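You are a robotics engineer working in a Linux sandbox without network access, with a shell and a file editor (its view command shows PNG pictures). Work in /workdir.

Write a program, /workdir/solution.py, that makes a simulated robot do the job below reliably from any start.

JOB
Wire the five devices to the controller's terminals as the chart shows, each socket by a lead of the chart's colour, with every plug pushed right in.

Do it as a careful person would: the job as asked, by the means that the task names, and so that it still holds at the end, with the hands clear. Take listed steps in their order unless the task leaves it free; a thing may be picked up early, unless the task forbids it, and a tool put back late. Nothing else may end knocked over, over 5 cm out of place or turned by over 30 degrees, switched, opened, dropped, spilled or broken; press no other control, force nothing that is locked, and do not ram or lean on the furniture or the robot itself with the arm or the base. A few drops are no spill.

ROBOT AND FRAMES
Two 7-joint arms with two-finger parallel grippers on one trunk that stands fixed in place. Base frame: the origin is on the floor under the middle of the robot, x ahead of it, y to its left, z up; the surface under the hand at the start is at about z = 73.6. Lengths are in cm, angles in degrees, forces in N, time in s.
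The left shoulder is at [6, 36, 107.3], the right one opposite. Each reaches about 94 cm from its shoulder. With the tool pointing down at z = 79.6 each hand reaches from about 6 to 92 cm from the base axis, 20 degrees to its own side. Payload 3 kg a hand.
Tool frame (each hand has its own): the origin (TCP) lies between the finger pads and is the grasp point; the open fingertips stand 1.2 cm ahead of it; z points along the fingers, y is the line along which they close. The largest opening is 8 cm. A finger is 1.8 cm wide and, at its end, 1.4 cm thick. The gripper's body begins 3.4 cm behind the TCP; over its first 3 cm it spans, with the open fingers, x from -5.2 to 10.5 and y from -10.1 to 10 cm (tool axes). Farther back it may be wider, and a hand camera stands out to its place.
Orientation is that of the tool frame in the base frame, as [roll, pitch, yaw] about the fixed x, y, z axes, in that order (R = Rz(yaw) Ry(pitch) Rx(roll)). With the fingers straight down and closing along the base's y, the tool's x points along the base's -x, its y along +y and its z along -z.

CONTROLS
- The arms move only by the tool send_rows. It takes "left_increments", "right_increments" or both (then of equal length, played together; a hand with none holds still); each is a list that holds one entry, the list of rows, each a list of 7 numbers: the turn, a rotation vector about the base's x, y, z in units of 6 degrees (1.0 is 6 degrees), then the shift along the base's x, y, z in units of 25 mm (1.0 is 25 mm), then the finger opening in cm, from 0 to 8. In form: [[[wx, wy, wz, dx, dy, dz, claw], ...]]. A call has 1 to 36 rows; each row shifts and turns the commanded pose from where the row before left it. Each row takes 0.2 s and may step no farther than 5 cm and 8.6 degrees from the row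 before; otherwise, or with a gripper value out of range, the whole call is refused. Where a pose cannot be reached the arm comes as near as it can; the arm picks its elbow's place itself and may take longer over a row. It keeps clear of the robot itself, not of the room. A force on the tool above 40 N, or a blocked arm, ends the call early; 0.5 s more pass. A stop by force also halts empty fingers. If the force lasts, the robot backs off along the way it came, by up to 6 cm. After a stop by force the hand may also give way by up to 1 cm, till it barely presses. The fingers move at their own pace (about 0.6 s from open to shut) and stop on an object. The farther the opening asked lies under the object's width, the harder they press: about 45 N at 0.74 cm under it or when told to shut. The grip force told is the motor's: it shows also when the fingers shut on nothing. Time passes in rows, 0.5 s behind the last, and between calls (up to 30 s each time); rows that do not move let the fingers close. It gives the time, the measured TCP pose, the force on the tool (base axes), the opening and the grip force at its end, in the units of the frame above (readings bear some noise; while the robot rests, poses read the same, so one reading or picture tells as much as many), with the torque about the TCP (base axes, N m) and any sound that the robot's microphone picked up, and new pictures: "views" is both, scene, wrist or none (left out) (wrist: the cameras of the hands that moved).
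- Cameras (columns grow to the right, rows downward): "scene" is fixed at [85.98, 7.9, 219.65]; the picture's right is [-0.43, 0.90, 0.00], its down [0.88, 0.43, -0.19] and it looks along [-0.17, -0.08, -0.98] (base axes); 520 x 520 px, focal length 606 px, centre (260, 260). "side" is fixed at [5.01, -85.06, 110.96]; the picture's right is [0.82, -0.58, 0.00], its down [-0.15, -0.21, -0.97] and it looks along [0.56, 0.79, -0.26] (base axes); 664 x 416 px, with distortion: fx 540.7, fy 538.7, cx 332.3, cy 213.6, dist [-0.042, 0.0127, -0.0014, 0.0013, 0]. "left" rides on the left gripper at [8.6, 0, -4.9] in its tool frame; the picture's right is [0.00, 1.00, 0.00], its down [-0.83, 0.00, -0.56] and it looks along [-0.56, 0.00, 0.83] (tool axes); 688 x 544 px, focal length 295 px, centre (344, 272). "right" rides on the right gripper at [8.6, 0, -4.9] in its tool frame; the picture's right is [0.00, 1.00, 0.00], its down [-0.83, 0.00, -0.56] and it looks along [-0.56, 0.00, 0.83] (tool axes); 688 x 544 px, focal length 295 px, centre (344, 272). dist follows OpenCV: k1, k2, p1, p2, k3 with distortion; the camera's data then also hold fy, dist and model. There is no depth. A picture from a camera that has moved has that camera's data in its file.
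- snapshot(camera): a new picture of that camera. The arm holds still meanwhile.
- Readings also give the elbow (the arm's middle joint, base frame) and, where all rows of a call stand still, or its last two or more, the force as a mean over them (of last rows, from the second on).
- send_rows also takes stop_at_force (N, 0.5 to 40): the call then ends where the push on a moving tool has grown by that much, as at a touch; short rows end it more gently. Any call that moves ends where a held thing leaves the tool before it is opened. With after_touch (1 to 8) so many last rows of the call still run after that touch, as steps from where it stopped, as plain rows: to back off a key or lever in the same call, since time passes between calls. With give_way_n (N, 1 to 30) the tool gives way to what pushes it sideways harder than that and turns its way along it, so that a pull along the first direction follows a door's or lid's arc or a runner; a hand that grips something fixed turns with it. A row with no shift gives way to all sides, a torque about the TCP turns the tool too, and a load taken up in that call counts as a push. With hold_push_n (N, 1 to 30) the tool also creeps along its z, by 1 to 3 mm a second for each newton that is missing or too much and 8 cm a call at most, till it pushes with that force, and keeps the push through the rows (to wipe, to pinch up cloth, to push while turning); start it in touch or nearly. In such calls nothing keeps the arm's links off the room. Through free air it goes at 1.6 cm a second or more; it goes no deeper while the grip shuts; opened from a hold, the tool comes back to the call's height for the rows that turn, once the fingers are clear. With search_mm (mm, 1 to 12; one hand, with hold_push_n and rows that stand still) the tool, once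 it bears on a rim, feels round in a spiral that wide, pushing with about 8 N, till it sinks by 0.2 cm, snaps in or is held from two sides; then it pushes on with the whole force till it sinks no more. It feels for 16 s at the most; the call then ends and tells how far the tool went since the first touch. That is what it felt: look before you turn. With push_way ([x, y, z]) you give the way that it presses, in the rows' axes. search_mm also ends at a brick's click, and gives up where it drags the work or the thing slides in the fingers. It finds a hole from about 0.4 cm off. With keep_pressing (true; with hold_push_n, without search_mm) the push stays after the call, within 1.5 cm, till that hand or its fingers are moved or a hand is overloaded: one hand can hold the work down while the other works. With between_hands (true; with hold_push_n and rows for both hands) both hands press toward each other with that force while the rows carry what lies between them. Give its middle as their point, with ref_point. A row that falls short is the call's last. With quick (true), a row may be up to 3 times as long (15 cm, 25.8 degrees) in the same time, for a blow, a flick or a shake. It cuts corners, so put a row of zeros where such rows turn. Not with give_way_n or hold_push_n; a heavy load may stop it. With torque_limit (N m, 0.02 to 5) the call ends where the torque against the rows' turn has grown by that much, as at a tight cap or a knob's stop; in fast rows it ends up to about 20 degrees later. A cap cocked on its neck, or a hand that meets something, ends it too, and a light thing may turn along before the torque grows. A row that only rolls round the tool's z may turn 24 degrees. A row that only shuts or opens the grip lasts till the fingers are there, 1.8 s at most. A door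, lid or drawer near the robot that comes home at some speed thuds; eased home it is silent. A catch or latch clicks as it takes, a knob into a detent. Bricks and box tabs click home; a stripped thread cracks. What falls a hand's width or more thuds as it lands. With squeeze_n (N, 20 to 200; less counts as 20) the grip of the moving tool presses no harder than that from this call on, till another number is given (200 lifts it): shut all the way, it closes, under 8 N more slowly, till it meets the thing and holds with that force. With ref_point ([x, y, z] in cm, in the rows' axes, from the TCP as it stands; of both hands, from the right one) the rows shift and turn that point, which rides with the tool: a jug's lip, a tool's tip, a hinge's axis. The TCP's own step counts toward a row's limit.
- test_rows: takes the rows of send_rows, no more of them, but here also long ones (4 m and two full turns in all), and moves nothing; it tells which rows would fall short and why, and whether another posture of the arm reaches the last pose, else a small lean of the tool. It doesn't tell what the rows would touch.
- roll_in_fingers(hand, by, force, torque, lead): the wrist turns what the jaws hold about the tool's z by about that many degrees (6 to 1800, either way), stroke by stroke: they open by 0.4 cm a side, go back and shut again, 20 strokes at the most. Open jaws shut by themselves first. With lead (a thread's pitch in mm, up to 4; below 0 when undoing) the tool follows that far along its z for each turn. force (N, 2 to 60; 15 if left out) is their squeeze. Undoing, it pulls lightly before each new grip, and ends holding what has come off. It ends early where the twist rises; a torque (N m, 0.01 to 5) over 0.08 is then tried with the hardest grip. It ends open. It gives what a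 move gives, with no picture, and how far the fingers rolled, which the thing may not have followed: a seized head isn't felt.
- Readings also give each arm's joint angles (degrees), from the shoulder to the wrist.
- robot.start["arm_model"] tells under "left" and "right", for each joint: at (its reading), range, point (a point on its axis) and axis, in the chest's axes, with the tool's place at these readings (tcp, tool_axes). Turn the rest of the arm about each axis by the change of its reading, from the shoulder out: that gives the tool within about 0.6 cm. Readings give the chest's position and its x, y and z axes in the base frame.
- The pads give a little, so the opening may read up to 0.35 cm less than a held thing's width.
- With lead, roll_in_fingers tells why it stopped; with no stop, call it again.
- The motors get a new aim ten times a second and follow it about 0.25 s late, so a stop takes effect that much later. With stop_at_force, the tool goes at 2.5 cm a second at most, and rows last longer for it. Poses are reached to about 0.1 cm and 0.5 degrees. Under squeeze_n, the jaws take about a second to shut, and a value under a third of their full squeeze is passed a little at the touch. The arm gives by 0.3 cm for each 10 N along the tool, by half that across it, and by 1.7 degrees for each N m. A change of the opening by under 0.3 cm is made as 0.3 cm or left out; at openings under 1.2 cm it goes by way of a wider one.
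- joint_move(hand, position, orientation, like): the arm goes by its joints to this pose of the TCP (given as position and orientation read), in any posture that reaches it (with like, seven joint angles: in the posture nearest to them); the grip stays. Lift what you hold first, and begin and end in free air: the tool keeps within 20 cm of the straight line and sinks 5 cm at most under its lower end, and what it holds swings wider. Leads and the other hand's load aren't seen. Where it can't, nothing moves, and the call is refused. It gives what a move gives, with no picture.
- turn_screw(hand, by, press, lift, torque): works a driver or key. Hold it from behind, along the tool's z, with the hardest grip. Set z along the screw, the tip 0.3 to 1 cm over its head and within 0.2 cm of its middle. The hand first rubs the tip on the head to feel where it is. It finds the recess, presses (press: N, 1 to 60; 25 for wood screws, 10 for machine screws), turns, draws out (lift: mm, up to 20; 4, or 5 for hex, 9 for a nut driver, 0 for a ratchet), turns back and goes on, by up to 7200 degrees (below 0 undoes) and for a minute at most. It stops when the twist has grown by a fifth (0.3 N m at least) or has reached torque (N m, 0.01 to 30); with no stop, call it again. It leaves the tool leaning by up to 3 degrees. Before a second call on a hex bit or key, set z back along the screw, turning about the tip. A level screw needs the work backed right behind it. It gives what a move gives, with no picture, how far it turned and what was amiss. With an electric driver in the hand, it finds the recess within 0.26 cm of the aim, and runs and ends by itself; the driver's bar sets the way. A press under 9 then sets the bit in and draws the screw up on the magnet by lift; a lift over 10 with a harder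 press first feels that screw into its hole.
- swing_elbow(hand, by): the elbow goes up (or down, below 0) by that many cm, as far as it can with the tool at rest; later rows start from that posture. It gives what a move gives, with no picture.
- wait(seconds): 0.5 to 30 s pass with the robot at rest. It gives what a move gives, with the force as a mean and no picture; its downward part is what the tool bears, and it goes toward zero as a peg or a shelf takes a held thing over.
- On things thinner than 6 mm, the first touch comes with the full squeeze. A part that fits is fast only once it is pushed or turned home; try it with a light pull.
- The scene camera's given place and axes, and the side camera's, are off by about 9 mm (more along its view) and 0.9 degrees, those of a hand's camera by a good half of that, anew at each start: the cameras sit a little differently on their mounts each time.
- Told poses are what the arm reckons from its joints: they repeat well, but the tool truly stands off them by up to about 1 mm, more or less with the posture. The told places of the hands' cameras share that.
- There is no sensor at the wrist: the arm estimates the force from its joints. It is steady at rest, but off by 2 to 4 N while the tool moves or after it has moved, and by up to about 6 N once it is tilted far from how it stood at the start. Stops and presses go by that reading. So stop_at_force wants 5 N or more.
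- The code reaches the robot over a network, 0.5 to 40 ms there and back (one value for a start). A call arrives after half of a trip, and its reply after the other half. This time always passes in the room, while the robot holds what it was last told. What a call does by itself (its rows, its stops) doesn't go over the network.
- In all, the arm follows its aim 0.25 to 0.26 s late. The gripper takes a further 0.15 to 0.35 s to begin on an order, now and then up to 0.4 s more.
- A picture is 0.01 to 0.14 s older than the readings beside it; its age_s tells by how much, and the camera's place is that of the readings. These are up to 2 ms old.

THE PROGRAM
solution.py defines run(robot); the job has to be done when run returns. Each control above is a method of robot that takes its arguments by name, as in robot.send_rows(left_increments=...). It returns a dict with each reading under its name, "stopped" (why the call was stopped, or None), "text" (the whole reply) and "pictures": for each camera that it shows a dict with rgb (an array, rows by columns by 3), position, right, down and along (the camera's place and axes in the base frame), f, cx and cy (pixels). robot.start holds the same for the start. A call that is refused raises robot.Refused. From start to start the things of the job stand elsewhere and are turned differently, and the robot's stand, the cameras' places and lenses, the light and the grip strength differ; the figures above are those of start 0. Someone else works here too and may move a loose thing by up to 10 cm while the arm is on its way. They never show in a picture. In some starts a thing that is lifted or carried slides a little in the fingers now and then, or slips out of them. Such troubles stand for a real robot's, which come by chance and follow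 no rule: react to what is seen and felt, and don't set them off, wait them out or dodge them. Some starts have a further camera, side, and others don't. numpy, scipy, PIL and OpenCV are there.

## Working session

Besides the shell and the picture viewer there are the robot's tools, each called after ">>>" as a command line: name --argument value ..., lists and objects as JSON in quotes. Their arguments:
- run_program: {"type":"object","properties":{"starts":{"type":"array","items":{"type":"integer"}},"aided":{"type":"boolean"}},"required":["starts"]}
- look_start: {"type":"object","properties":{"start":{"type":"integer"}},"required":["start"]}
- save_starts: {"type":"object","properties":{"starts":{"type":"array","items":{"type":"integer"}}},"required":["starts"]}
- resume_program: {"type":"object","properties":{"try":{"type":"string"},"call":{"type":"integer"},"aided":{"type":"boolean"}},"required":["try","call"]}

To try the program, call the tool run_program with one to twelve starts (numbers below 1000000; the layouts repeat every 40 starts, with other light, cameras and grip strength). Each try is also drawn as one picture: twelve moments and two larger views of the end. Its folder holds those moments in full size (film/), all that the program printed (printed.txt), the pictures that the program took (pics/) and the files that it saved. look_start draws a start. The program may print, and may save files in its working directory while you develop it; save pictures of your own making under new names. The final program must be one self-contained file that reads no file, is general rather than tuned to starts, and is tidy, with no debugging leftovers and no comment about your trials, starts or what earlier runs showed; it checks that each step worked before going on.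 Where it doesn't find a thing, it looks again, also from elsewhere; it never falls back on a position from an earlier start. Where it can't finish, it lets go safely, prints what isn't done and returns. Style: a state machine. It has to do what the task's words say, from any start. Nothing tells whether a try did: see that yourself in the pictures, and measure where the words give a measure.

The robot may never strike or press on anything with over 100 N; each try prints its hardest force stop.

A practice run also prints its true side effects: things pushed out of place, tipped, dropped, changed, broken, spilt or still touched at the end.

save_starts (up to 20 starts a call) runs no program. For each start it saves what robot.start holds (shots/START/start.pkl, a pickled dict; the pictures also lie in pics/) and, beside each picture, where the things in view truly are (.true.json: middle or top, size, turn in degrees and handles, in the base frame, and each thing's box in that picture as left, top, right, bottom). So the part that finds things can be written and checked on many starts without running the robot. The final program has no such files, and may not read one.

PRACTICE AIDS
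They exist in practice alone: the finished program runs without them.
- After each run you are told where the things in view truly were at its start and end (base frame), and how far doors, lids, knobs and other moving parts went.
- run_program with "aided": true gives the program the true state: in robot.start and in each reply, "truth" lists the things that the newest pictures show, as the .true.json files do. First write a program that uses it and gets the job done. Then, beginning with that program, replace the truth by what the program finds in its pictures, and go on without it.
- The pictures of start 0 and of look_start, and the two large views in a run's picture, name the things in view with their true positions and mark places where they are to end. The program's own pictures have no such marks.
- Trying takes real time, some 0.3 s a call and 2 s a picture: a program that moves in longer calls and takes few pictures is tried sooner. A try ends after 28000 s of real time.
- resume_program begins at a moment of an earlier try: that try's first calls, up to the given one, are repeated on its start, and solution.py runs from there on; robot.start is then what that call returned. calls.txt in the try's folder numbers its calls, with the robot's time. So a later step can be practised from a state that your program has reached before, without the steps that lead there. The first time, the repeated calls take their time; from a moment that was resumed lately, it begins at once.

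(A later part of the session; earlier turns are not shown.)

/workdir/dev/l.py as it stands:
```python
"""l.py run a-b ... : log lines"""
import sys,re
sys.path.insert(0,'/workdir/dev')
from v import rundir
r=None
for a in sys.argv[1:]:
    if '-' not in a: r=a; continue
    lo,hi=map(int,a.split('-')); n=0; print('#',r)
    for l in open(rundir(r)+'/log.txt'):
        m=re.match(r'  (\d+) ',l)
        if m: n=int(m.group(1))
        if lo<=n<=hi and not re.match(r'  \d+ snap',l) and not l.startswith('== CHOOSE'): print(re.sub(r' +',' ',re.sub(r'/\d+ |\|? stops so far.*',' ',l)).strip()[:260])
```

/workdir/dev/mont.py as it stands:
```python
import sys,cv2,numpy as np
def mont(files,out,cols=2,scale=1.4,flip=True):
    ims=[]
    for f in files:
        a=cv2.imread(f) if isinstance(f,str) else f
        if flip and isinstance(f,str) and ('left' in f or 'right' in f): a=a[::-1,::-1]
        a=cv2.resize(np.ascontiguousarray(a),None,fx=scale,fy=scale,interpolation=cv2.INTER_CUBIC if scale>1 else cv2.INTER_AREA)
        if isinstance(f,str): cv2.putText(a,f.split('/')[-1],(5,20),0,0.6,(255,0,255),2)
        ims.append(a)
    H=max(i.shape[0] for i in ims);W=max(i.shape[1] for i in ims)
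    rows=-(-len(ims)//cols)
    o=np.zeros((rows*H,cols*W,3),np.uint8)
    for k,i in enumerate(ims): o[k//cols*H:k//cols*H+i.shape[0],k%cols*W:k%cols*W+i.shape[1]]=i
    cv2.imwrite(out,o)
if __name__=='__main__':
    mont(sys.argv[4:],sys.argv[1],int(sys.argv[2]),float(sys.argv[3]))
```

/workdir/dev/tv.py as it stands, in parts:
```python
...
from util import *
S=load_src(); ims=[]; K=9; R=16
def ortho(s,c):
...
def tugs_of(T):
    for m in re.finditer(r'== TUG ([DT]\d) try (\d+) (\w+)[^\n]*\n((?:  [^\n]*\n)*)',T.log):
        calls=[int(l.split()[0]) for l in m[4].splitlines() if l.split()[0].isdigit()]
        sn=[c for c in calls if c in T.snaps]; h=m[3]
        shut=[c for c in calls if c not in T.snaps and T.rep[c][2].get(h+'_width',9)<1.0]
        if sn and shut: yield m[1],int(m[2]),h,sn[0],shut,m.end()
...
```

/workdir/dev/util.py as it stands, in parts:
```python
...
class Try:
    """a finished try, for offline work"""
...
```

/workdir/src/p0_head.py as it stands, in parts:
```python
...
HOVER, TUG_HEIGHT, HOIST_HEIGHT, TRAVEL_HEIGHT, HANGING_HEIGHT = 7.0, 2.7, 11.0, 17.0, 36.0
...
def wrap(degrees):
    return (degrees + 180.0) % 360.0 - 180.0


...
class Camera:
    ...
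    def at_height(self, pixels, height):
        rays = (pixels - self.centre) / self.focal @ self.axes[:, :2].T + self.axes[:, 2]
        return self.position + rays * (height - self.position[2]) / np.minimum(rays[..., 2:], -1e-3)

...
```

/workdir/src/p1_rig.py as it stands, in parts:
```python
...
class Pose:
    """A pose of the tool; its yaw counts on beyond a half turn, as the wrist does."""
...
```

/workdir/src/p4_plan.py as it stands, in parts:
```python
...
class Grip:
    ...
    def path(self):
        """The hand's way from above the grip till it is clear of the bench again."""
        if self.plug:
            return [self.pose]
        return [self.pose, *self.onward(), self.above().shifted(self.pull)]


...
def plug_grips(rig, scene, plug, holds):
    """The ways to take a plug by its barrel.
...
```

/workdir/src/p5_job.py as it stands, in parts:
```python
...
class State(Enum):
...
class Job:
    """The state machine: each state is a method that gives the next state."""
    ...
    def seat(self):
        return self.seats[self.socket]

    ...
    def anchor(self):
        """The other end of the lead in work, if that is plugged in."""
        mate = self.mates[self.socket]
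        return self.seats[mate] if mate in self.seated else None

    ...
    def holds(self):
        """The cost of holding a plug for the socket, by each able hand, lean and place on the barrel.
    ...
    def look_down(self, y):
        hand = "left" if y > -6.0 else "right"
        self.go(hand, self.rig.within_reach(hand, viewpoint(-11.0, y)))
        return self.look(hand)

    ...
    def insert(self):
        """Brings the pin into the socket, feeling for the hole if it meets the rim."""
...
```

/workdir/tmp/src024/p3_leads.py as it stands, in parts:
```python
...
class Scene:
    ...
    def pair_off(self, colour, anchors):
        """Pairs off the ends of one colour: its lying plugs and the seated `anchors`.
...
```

View /workdir/tmp/m.png

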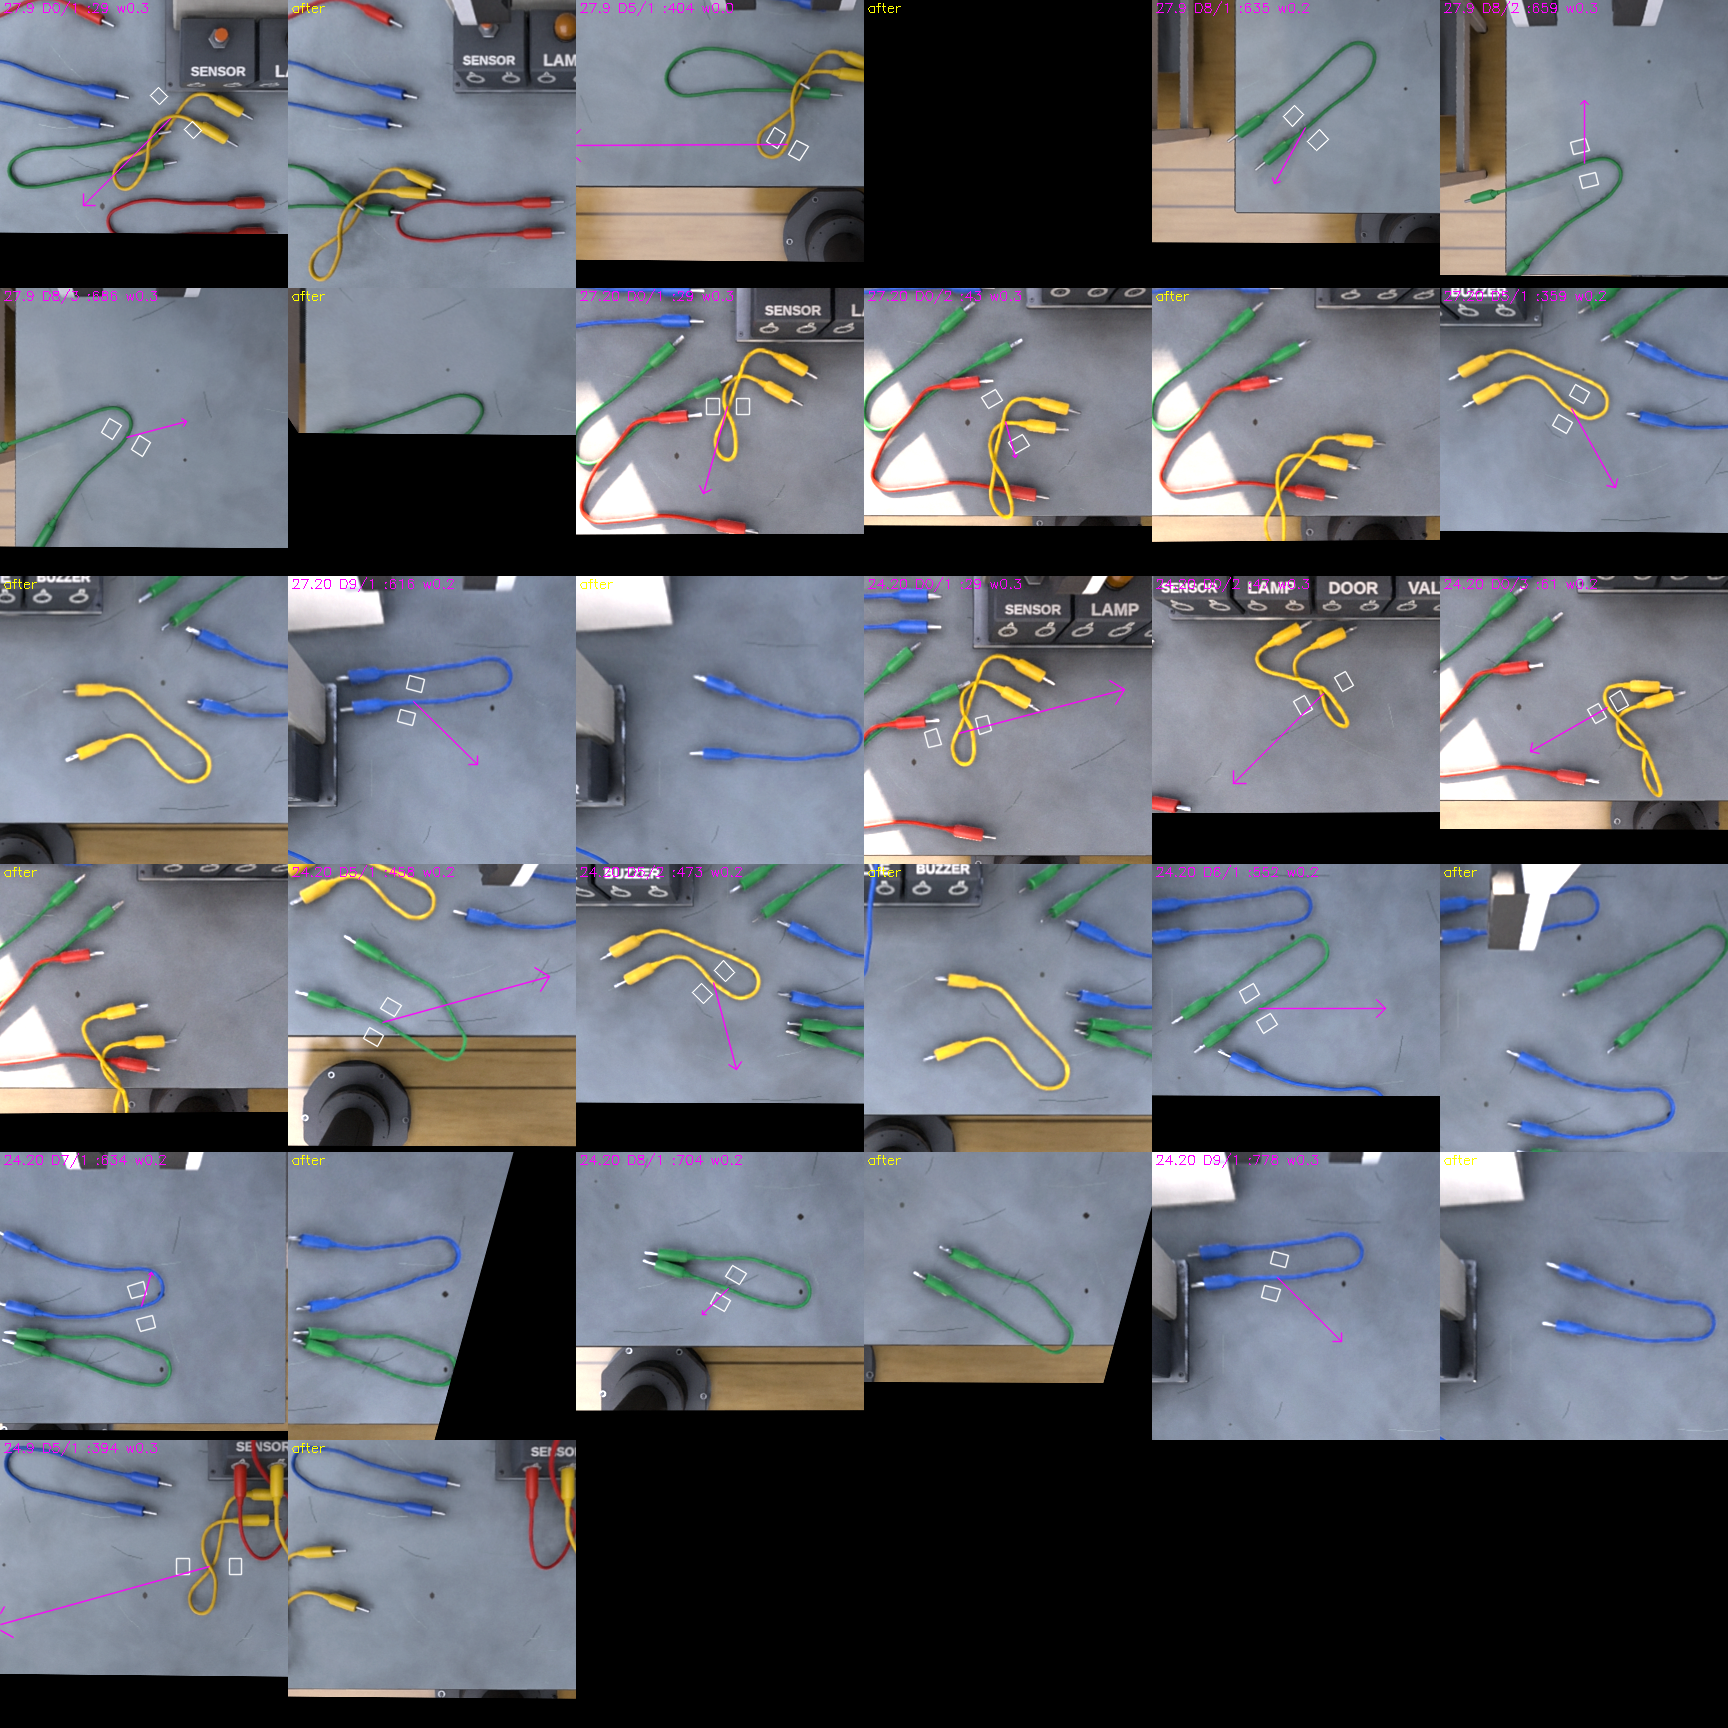

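```bash
cd /workdir && python3 - <<'E'
import sys; sys.path.insert(0,'dev')
from tv import *
import collections
W=collections.Counter()
for d in sorted(glob.glob('runs/0[12]*_start*')):
    r=os.path.basename(d); r=str(int(r[:3]))+'.'+r.split('start')[1]
    try: T=Try(S,r)
    except Exception as e: continue
    for sock,tr,h,sn,shut,end in tugs_of(T):
        w=T.rep[shut[0]][2][h+'_width']; w2=T.rep[shut[-1]][2][h+'_width']; W[round(w*20)/20]+=1
        if min(w,w2)<.14: print(r,sock,tr,sn,w,w2)
print(sorted(W.items()))
E
python3 dev/v.py 27.25 4 1 crop=150,120,550,520 428 472 510 549 27.27:413 27.27:448 27.27:483 27.27:488
```

```text
14.2 D1 2 159 0.0 0.0
14.2 D1 3 169 0.0 0.0
14.20 D5 3 556 0.0 0.0
27.27 D4 1 295 0.12 0.12
27.9 D5 1 404 0.0 0.0
[(0.0, 4), (0.1, 1), (0.15, 1), (0.2, 44), (0.25, 191), (0.3, 95), (0.35, 2), (0.4, 1), (0.45, 1), (0.55, 1), (0.7, 1)]
```

View /workdir/tmp/m.png

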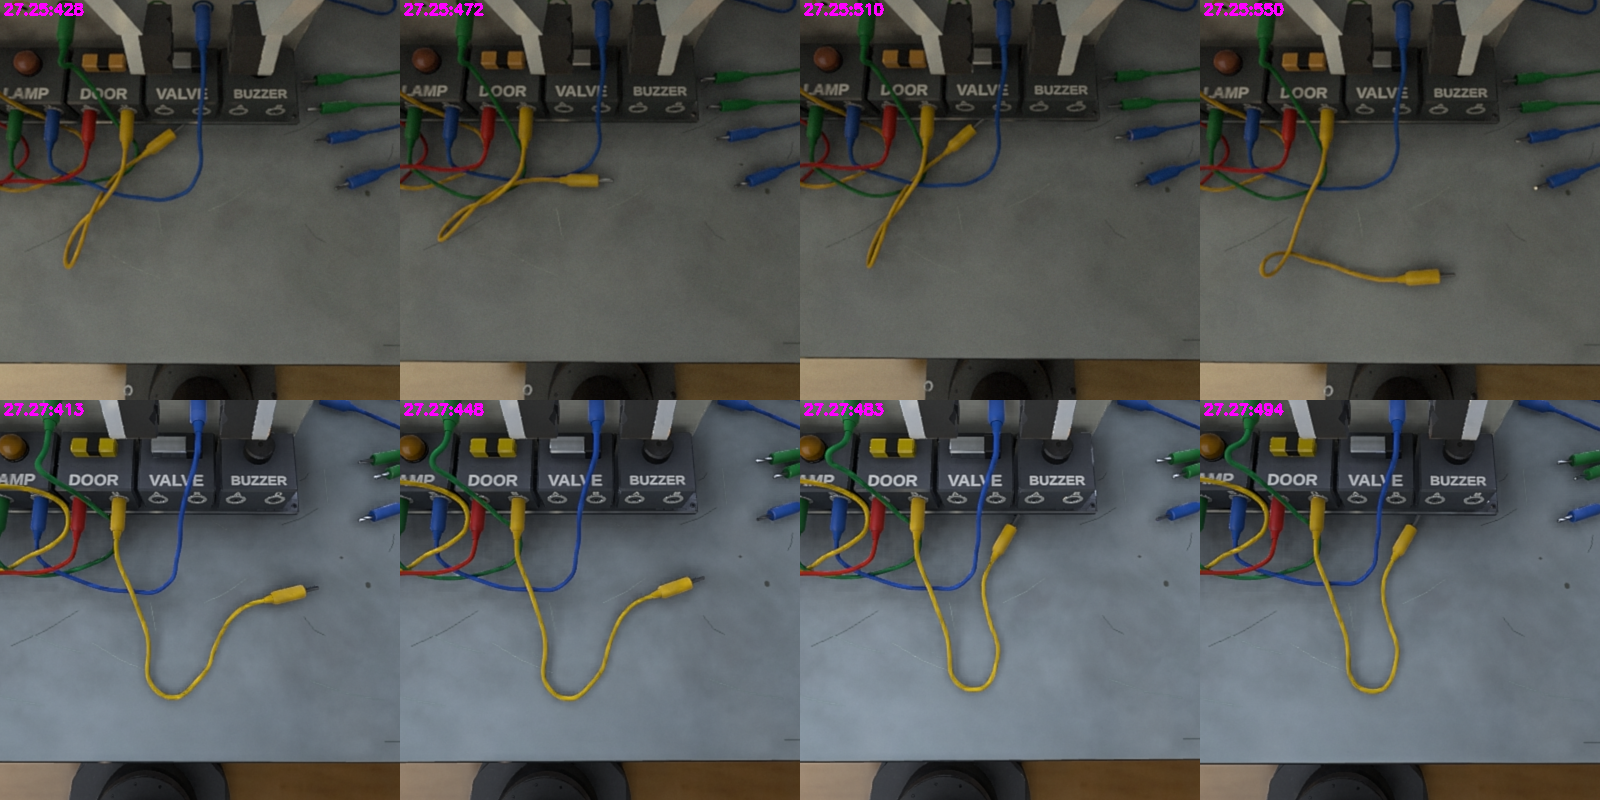

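```bash
cd /workdir && cat dev/land.py; cat dev/build.py; cat dev/x_run.py | head -80; cat tmp/e0.py
```

```text
import sys,re; sys.path.insert(0,'/workdir/dev')
from util import *
S=load_src(); rows=[]
for a in sys.argv[1:]:
  for d in sorted(glob.glob('/workdir/runs/%03d_*'%int(a))):
    r='%d.%s'%(int(a),d.split('start')[1]); T=Try(S,r); j=T.job(T.states[0]); parts=T.log.split('== CHOOSE')
    for p,q in zip(parts,parts[1:]):
        m=re.search(r'== CARRY D(\d) try \d+ (\w+)',p)
        if not m or '== FIND_END' not in q: continue
        g=re.search(r'== GRASP T\d try \d+ \w+ cost (\S+) \[(.*?)\] y(-?\d+)',q); y=j.seats[0,int(m[1])].middle[1]; h=m[2]
        o=[j.rig.span(h,S.Pose([-10,y-a,z],30))-67 for a,z in ((17,36),(8,24))]+[j.rig.span(h,S.grip_pose(j.seats[0,int(m[1])].middle,0,0))-67]
        pos=np.array(g[2].split(),float)[:2]-(0,y) if g else (99,99)
        rows.append((r,int(m[1]),h[0],*o,*pos,int(g[3]) if g else 999,float(g[1]) if g else 99))
a=np.array([r[6:] for r in rows if r[3]<0]); print(len(a),np.percentile(a,[0,5,50,95,100],axis=0).round(1).T)
for r in sorted(rows,key=lambda r:(r[2],r[3])):
    if r[3]>0 or r[-1]>2: print('%s D%d %s over %.0f %.0f %.0f tail %.1f %.1f yaw %d cost %.1f'%r)
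"""build.py [final] [limit=N] [resume=runs/X:call]"""
import sys,glob,base64,zlib,pickle
s=''.join(open(f).read() for f in sorted(glob.glob('/workdir/src/p*.py')))
a=dict(x.split('=') if '=' in x else (x,1) for x in sys.argv[1:])
if 'final' not in a:
    s+=open('/workdir/dev/spy.py').read()+open('/workdir/dev/x_run.py').read()
    if 'limit' in a: s+='LIMIT = %s\n'%a['limit']
    if 'resume' in a:
        sys.path.insert(0,'/workdir/dev'); from util import Try
        s+='RESUME = {}\n'
        for x in a['resume'].split(','):
            r,n,more=x.split(':'); T=Try(None,r); asked=int(n); n=max(k for k in T.states if k<=int(n)); st=pickle.load(open('%s/state_%03d.pkl'%(T.d,n),'rb')); st['clutter']=st['clutter'][::5]
            import re
            m=re.search(r'\n\s*%d +[\d./]+ +([lr])\[[^\n]*\n== (ALIGN|CARRY) ([DT])(\d)'%asked,T.log)
            if m and asked!=n:
                h=re.search(r'== ALIGN \S+ try \d+ off \[([^\]]*)\] lean (\S+)',T.log[m.start():]); n=asked
                st['held']=(m[2],{'l':'left','r':'right'}[m[1]],('DT'.index(m[3]),int(m[4])),[float(v) for v in h[1].split()],float(h[2]),float(re.search(r'\] y(\S+)',m[0])[1])); print(st['held'])
            clock=T.rep[max(k for k in T.rep if k<=n and 'clock' in T.rep[k][2])][2]['clock']; print(T.d,n,clock)
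            s+='RESUME[%r] = (%d, %r, %d)\n'%(clock,n,base64.b64encode(zlib.compress(pickle.dumps(st))).decode(),int(more))
    if 'extra' in a: s+=open(a['extra']).read()
open('/workdir/solution.py','w').write(s); compile(s,'s','exec')
_fit = fit_plug
def fit_plug(sights, guess, spread, *a):
    p, c = _fit(sights, guess, spread, *a)
    if spread is not LYING_SPREAD and not _QUIET:
        log('   FIT', COLOUR_NAMES[p.colour], p.middle, 'y%.1f p%.1f' % (p.yaw, p.pitch), 'd', (p.middle - guess.middle) @ facing(guess.yaw), 'dy%.1f dp%.1f' % (p.yaw - guess.yaw, p.pitch - guess.pitch), np.array([s.agreement(p) for s in sights]).ravel(), 'c%.0f' % c)
    return p, c
_gap = Job.gap_seen
def _gap_seen(j, sight, socket):
    global _QUIET
    _QUIET = True; g = _gap(j, sight, socket); _QUIET = False
    if j.state_now is not State.INSPECT: socket == j.socket and log('   GAP', _name(socket), '%.2f' % g)
    else: j.gaps.setdefault(_name(socket), []).append(round(float(g), 2))
    return g
Job.gap_seen = _gap_seen
_QUIET = False
def _name(s): return 'DT'[s[0]] + str(s[1]) if s else '-'
def _dump(j, n):
    b = j.bench
    pickle.dump(dict(values=b.values, grey=b.grey, solids=[s.corners for s in b.solids], doubtful=j.doubtful, mates=j.mates, seats={k: vars(v) for k, v in j.seats.items()},
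        seated=j.seated, tries=j.tries, clutter=j.clutter.astype('f4'), opening=j.rig.opening, yaw=j.rig.yaw), open('state_%03d.pkl' % n, 'wb'))
def _load(j, d):
    b = j.bench; b.values = d['values']; b.grey = d['grey']; b.solids = [Solid(c) for c in d['solids']]
    j.seats = {k: Plug(**v) for k, v in d['seats'].items()}
    for k in 'mates seated doubtful'.split(): setattr(j, k, d.get(k, set()))
    j.clutter = d['clutter'].astype(float); j.rig.opening = d['opening']; j.rig.yaw = d['yaw']
RESUME = None
LIMIT = None
def run(robot):
    spy = Spy(robot); j = spy.job = Job(spy); state = State.LOCATE
    if RESUME:
        import base64, zlib
        R = RESUME[min(RESUME, key=lambda c: abs(c - robot.start['clock']))]
        d = pickle.loads(zlib.decompress(base64.b64decode(R[1]))); _load(j, d); state = State.CHOOSE; spy.n = R[0]; enough = len(j.seated) + R[2]
        if 'held' in d:
            name, hand, so, off, lean, yaw = d['held']; _dump(j, spy.n); j.choose(); j.socket = so; state = State[name]
            j.rig.opening[hand] = 0.0; j.rig.yaw = {hand: yaw, OTHER[hand]: 0.0}
            j.grip = Grip(0.0, hand, j.rig.pose(hand), PICK_OPENING, j.seat.colour, j.seat); j.take_hold(j.seat)
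            j.hold.offset, j.hold.lean = np.array(off), lean
    chosen = 0
    try:
        while state is not State.DONE:
            if state is State.CHOOSE:
                _dump(j, spy.n); chosen += 1
                if LIMIT is not None and chosen > LIMIT or RESUME and len(j.seated - j.doubtful) >= enough: state = State.FINISH
            g = j.grip
            log('==', state.name, _name(j.socket), 'try', j.tries[j.socket], *(('%s cost %.2f' % (g.hand, g.cost), g.pose.place, 'y%.0f t%.0f' % (g.pose.yaw, g.pose.tilt), COLOUR_NAMES[g.colour], g.pull) if state in (State.GRASP, State.TUG, State.CARRY) else ()),
                *(('off', j.hold.offset, 'lean %.1f skew %.1f' % (j.hold.lean, j.hold.skew)) if state in (State.ALIGN, State.INSERT) else ()),
                *(('short %.2f' % j.shortfall(),) if state in (State.RELEASE, State.PRESS) else ()))
            j.state_now = state
            if state is State.INSPECT: j.gaps = {}
            state = getattr(j, state.name.lower())()
            if j.state_now is State.INSPECT: log('   GAPS', j.gaps)
    except Exception:
        log(traceback.format_exc()); raise
    print('tries', {_name(s): n for s, n in j.tries.items() if n > 1}, 'sounds', j.rig.sounds, 'clock', j.rig.reply['clock'], 'gaps', {k: round(float(np.median([x for x in v if x < 9] or [9])), 2) for k, v in getattr(j, 'gaps', {}).items()})
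Job.finish = lambda self: State.DONE
```

```bash
cd /workdir && python3 dev/land.py 17 24 27 | awk 'NR<6 || $NF>1.2'
```

```text
308 [[-2.24e+01 -1.63e+01 -1.42e+01 -1.08e+01  9.90e+01]
 [-1.78e+01 -1.59e+01 -1.38e+01 -8.00e+00  9.90e+01]
 [-1.20e+02 -8.86e+01 -7.30e+01 -4.40e+01  9.99e+02]
 [ 0.00e+00  1.00e-01  2.00e-01  1.40e+00  9.90e+01]]
24.20 D1 l over -21 -30 -26 tail -4.7 -3.2 yaw 13 cost 3.7
27.25 D5 l over -2 -11 -9 tail 99.0 99.0 yaw 999 cost 99.0
27.25 D5 l over -2 -11 -9 tail 99.0 99.0 yaw 999 cost 99.0
24.9 D5 l over 1 -10 -10 tail 99.0 99.0 yaw 999 cost 99.0
24.14 D5 l over 2 -8 -8 tail 99.0 99.0 yaw 999 cost 99.0
27.22 D5 l over 5 -4 -3 tail -7.6 -16.7 yaw -104 cost 2.4
27.27 D5 l over 9 0 2 tail 99.0 99.0 yaw 999 cost 99.0
17.4 D9 l over 15 4 3 tail 99.0 99.0 yaw 999 cost 99.0
27.14 D8 r over -35 -42 -33 tail -12.7 -13.8 yaw -63 cost 2.0
24.14 D9 r over -35 -43 -35 tail -12.5 -16.0 yaw -69 cost 2.0
27.14 D7 r over -35 -41 -32 tail -16.5 -15.0 yaw -83 cost 2.5
24.14 D7 r over -35 -41 -32 tail -14.3 -11.8 yaw -72 cost 2.1
27.25 D5 r over -24 -24 -14 tail 99.0 99.0 yaw 999 cost 99.0
27.27 D5 r over -24 -26 -16 tail 99.0 99.0 yaw 999 cost 99.0
27.27 D5 r over -24 -26 -16 tail -3.6 -8.2 yaw -10 cost 5.0
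24.0 D5 r over -21 -23 -13 tail 99.0 99.0 yaw 999 cost 99.0
24.11 D1 r over -13 -11 0 tail 99.0 99.0 yaw 999 cost 99.0
```

```bash
cd /workdir && cp -r src tmp/src027 && cat > tmp/e1.py <<'E'
Job.finish = lambda self: State.DONE
VARS = [(-17, -8, 24, 30), (-12, -8, 24, -15), (-18, -14, 17, 10), (-15, -10, 20, 60), (-10, -8, 24, 30)]
NV = [-1]
def laying_path(start, goal, wide):
    aim = goal.place[1]; x, y, z, yaw = VARS[NV[0]]
    return [start.at_height(HANGING_HEIGHT), Pose([x, aim + y - 9.0, HANGING_HEIGHT], yaw), Pose([x, aim + y, z], yaw), goal.at_height(15.0)]
def _find_end(self):
    scene = self.look_down(self.anchor.middle[1] - 7.0)
    plug, _ = scene.pair_off(self.seat.colour, [self.anchor])[self.anchor]
    grips = list(plug_grips(self.rig, scene, plug, self.holds())) if plug else []
    print(VARS[NV[0]] if NV[0] >= 0 else 'first', self.rig.robot.n, plug and ((plug.middle - (0, self.anchor.middle[1], 0))[:2].round(1), round(wrap(plug.yaw))), round(min([g.cost for g in grips] + [99]), 1))
    NV[0] += 1
    if NV[0] == len(VARS): return State.FINISH
    self.doubtful.add(self.mates[self.socket]); self.tried = []
    return State.CHOOSE
Job.find_end = _find_end
E
python3 dev/s.py 24.11 | sed -n 3,8p; python3 dev/s.py 24.0 | grep -E "D5|T3";  python3 dev/s.py 24.14 | grep -E "D5|T3"; python3 dev/s.py 24.20 | grep -E "D1|T2"
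```

```text
  T0/1 FIN 58 GRAl0 61 CAR ALI 68 INS PRE * REL 83 85 87
  D1/1 CLE 89 FIN 91 TUGl19 94 FAR103
  D1/2 CLE FAR105 106 FIN FAR107 108 FAR109 110 FAR111 113 FAR114 GRAr12 FAR116 118 CAR ALI 125 INS PRE * REL 140
  T2/1 FIN FAR142 143 FAR144 145
  D1/3 UNP FAR146
  D1/4 UNP FAR147
  D5/1 CLE 391 FIN GRAr10 394 CAR ALI 401 SWE ALI 404 INS PRE * REL 417
  T3/1 FIN 419 421
  D5/2 UNP 423 POP431 CAR ALI 439 INS srch PRE * REL 452
  T3/2 FIN 454 GRAr0 457 CAR ALI 464 INS srch PRE * REL 477
  D5/1 CLE 373 TUGr7 376
  D5/2 CLE 387 FIN t25 415 t25 443 446 448 t25
  D5/7 CLE 476 FIN t25 504 506 509 511 t25 GRAl12 539 CAR ALI 547 INS PRE * REL 560
  T3/1 FIN 563 565
  D5/8 UNP 568 POP576 CAR ALI 584 INS PRE * REL 598
  T3/2 FIN 601 GRAr0 604 CAR ALI 611 INS PRE * REL 626
  D1/1 CLE 128 FIN 130 GRAl9 133 CAR ALI 141 SWE ALI 146 INS PRE * REL 161
  T2/1 FIN 163 GRAl3 166
  T2/2 FIN 173 GRAl3 176
  T2/3 FIN 184 GRAl3 187
  T2/4 FIN 195 GRAl4 198
  T2/5 FIN 206 208 GRAl5 211 CAR ALI 219 INS srch PRE * REL FORCE235 236
```

```bash
cd /workdir && python3 dev/build.py resume=27.27:412:9,27.25:427:9,24.0:418:9,24.20:162:9 extra=tmp/e1.py
```

```text
/workdir/runs/027_start27 408 830.6
/workdir/runs/027_start25 426 893.5
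/workdir/runs/024_start0 417 790.4
/workdir/runs/024_start20 161 290.0
```

>>> resume_program --try "027_start27" --call 408

```text
start 27: the program ran to its end; ended at 1186 s after 171 calls; force stops 0; side effects: none; picture: runs/028_start27/film.png
truly, at the start (base frame, cm): red patch lead middle [56.9, 10.1, 74.3]; red plug middle [47.3, 5.5, 74.7], turned -63.0 degrees; red plug middle [56.0, -0.6, 74.7], turned 157.0 degrees; red patch lead middle [87.8, 17.3, 74.3]; red plug middle [80.3, 10.8, 74.7], turned 54.0 degrees; red plug middle [82.9, 8.7, 74.7], turned 80.0 degrees; yellow patch lead middle [60.8, 7.7, 74.6]; yellow plug middle [58.9, -1.9, 74.7], turned -21.0 degrees; yellow plug middle [63.9, -0.8, 74.7], turned -22.0 degrees; yellow patch lead middle [42.1, -31.4, 74.3]; yellow plug middle [43.6, -21.4, 74.7], turned 169.0 degrees; yellow plug middle [49.5, -24.4, 74.7], turned 132.0 degrees; green patch lead middle [63.8, 24.1, 74.3]; green plug middle [64.2, 14.8, 74.7], turned 22.0 degrees; green plug middle [67.7, 14.5, 74.7], turned 168.0 degrees; green patch lead middle [46.9, -40.6, 74.3]
truly, at the end (base frame, cm): red patch lead middle [61.4, 1.4, 78.1]; red plug middle [72.3, 0.5, 84.3], turned -112.0 degrees; red plug middle [65.9, 1.6, 77.4], turned 84.0 degrees; red patch lead middle [60.2, -4.9, 80.5]; red plug middle [71.6, -3.2, 84.3], turned -102.0 degrees; red plug middle [63.3, -13.1, 77.4], turned 79.0 degrees; yellow patch lead middle [49.9, -18.6, 75.0]; yellow plug middle [48.3, -30.1, 74.7], turned -15.0 degrees; yellow plug middle [62.7, -16.8, 77.4], turned -109.0 degrees; yellow patch lead middle [62.6, -7.4, 79.5]; yellow plug middle [65.2, -2.1, 77.4], turned -95.0 degrees; yellow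 plug middle [71.0, -6.8, 84.3], turned 79.0 degrees; green patch lead middle [63.5, 23.8, 74.3]; green plug middle [63.5, 14.1, 74.7], turned 23.0 degrees; green plug middle [67.6, 14.5, 74.7], turned -167.0 degrees; green patch lead middle [60.4, -12.0, 77.9]
first 413 (array([ -8.9, -16.4]), -77) 99
(-17, -8, 24, 30) 446 (array([-18.1, -14.3]), -113) 1.9
(-12, -8, 24, -15) 479 (array([-17.5,   0.4]), 121) 0.2
(-18, -14, 17, 10) 514 None 99
(-15, -10, 20, 60) 547 (array([-14. , -20.7]), -102) 0.7
(-10, -8, 24, 30) 579 (array([-13.1, -15.2]), -95) 0.7
tries {'T3': 6, 'D5': 5} sounds {'snap', 'pop'} clock 1185.9 gaps {}
```

>>> resume_program --try "027_start25" --call 426

```text
start 25: the program ran to its end; ended at 1342 s after 189 calls; force stops 0; side effects: none; picture: runs/029_start25/film.png
truly, at the start (base frame, cm): red patch lead middle [52.9, 19.2, 75.1]; red plug middle [53.6, 9.6, 75.3], turned -175.0 degrees; red plug middle [57.0, 10.0, 75.3], turned 178.0 degrees; red patch lead middle [79.9, 38.9, 75.0]; red plug middle [76.8, 30.5, 75.3], turned -10.0 degrees; red plug middle [79.7, 28.3, 75.3], turned 162.0 degrees; yellow patch lead middle [54.2, 29.7, 75.0]; yellow plug middle [51.8, 20.0, 75.3], turned 11.0 degrees; yellow plug middle [57.9, 19.8, 75.3], turned -179.0 degrees; yellow patch lead middle [36.7, -30.2, 75.1]; yellow plug middle [36.4, -20.0, 75.3], turned -22.0 degrees; yellow plug middle [33.8, -22.3, 75.3], turned -1.0 degrees; green patch lead middle [63.6, 30.0, 75.0]; green plug middle [59.9, 20.1, 75.3], turned 8.0 degrees; green plug middle [65.9, 20.6, 75.3], turned -14.0 degrees; green patch lead middle [43.5, -25.2, 75.0]
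truly, at the end (base frame, cm): red patch lead middle [60.4, 10.8, 78.5]; red plug middle [69.6, 12.2, 84.8], turned -107.0 degrees; red plug middle [63.3, 13.6, 78.0], turned 98.0 degrees; red patch lead middle [58.0, 7.5, 80.9]; red plug middle [68.8, 8.6, 84.8], turned -105.0 degrees; red plug middle [60.1, -0.9, 78.0], turned 23.0 degrees; yellow patch lead middle [59.3, 5.4, 78.1]; yellow plug middle [68.0, 5.0, 84.8], turned -97.0 degrees; yellow plug middle [62.5, 10.0, 78.0], turned -114.0 degrees; yellow patch lead middle [49.1, -1.2, 76.3]; yellow plug middle [43.9, -10.9, 75.3], turned 172.0 degrees; yellow plug middle [59.3, -4.5, 78.0], turned 77.0 degrees; green patch lead middle [63.5, 29.9, 75.0]; green plug middle [59.9, 19.9, 75.3], turned 0.0 degrees; green plug middle [66.3, 20.5, 75.3], turned -8.0 degrees; green patch lead middle [57.5, 0.3, 78.2]
first 428 (array([-2.5, -3.1]), -52) 99
(-17, -8, 24, 30) 469 (array([-23.,  -6.]), -136) 0.6
(-12, -8, 24, -15) 502 (array([-15.7,  -9.9]), -84) 0.6
(-18, -14, 17, 10) 537 (array([-15.3,  -8.3]), -91) 0.6
(-15, -10, 20, 60) 576 (array([-15.7, -10.3]), -86) 0.7
(-10, -8, 24, 30) 615 (array([-14.9,  -9.2]), -86) 0.6
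tries {'T3': 6, 'D5': 5} sounds {'snap', 'pop'} clock 1342.0 gaps {}
```

```bash
cd /workdir && python3 dev/l.py 27.14 375-386; python3 dev/l.py 27.14 102-106;  python3 dev/l.py 27.18 188-192; python3 dev/l.py 27.24 49-52; python3 dev/v.py 27.14 4 0.6 94 97 155 375 27.18:180 27.18:183 27.18:246 27.14:386 27.24:41 27.24:44 27.24:164 27.19:54
```

```text
# 27.14
377 770.2 r[ -3.67 -24.81 8.31] y90 t-0.2 F[1 0 1] w3.35
378 772.9 r[ -3.68 -24.7 3.4 ] y90 t-0.1 F[0 0 2] w3.35
379 774.2 r[ -3.67 -24.69 1.56] y90 t-0.1 F[1 1 1] w3.35
380 775.6 r[ -3.69 -24.7 1.24] y90 t-0.1 F[0 1 1] w3.33
381 776.5 r[ -3.71 -24.68 1.25] y90 t-0.0 F[0 0 0] w1.43 STOP the force on the tool passed its limit at 40 N (the readings are from after the stop)
382 782.2 r[ 6.2 -27.33 2.49] y90 t-0.1 F[0 0 0] w0.26 STOP asked
383 783.3 r[ 6.15 -27.34 2.47] y90 t-0.1 F[0 0 0] w1.96
384 786.9 r[ 6.11 -27.3 9.45] y90 t-0.3 F[0 1 0] w1.96
== CLEAR D5 try 2
385 791.4 r[-4.73 -8.9 22.4 ] y-0 t-20.8 F[0 1 0] w1.96
== FIND_LEAD D5 try 2
# 27.14
102 197.1 l[-9.33 35.19 19.35] y-32 t-0.1 F[ 0 -1 0] w1.16
103 200.8 l[-9.34 35.12 27.37] y-32 t-0.1 F[ 0 -1 0] w1.16
104 207.2 l[-4.57 13.12 15.01] y0 t0.0 F[ 0 -1 1] w1.16 heard: thud, thud
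105 210.1 l[-4.53 13.11 4.04] y0 t0.0 F[ 0 -1 1] w1.16
== ALIGN D1 try 1 off [0.22 0. 0.75] lean 0.2 skew 0.0
FIT yellow [-4.72 13.13 3.29] y0.3 p-0.1 d [ 0.03 0.02 -0. ] dy0.0 dp0.1 [0.99 0.03] c35
FIT yellow [-4.73 13.13 3.29] y0.3 p0.0 d [0.03 0.02 0. ] dy0.0 dp0.2 [0.99 0.03] c34
# 27.18
188 379.6 l[-8.81 36.81 1.41] y-59 t14.5 F[-2 0 1] w1.19
== CARRY D2 try 2 left cost 0.32 [-8.8 36.73 1.43] y-59 t15 green None
189 387.3 l[-8.83 36.84 19.4 ] y-59 t14.5 F[-1 0 -2] w1.19
190 391.1 l[-8.86 36.81 27.36] y-59 t14.5 F[0 1 0] w1.19 heard: thud
191 397.8 l[-5.59 9.46 15.11] y-0 t14.5 F[ 0 -2 0] w1.19
192 400.7 l[-5.6 9.51 4.2 ] y-0 t14.4 F[ 0 -2 1] w1.19
== ALIGN D2 try 2 off [-0.49 0. 0.93] lean 14.6 skew 0.0
# 27.24
49 94.9 l[-5.91 11.83 19.33] y-18 t0.2 F[ 0 0 -1] w1.14
50 98.6 l[-5.94 11.88 27.34] y-18 t0.2 F[0 0 0] w1.14 heard: thud
51 103.6 l[-4.97 16.56 15. ] y-0 t0.3 F[ 0 -1 0] w1.14
52 106.5 l[-4.99 16.58 3.97] y-0 t0.3 F[-1 0 0] w1.14
== ALIGN D0 try 2 off [-0.18 0. 0.78] lean 0.4 skew 0.0
```

View /workdir/tmp/m.png

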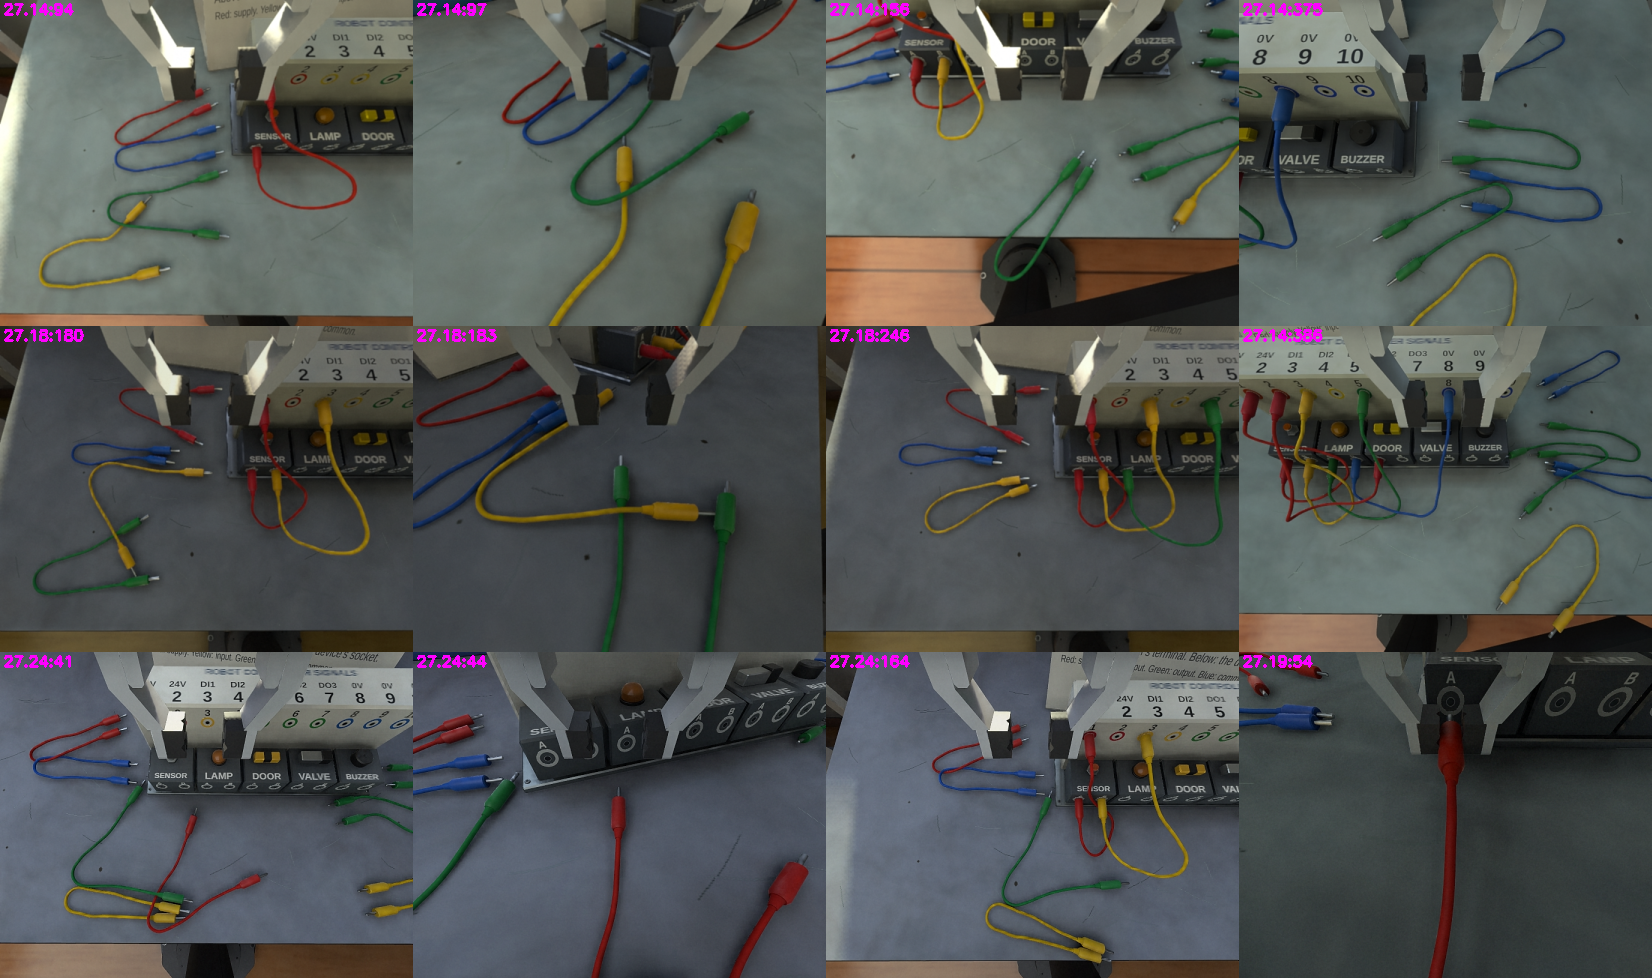

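```bash
cd /workdir && sed -i 's/K=9; R=16/K=int(os.environ.get("K",9)); R=int(os.environ.get("R",16))/' dev/tv.py && K=6 R=24 python3 dev/tv.py 27.24:D0 27.26:D0 27.19:D0 27.25:D0 27.14:D0 27.18:D0 27.18:D2 27.27:D0 27.14:D3 27.9:D2 27.11:D3 27.22:D2 2>/dev/null
```

```text
(no output)
```

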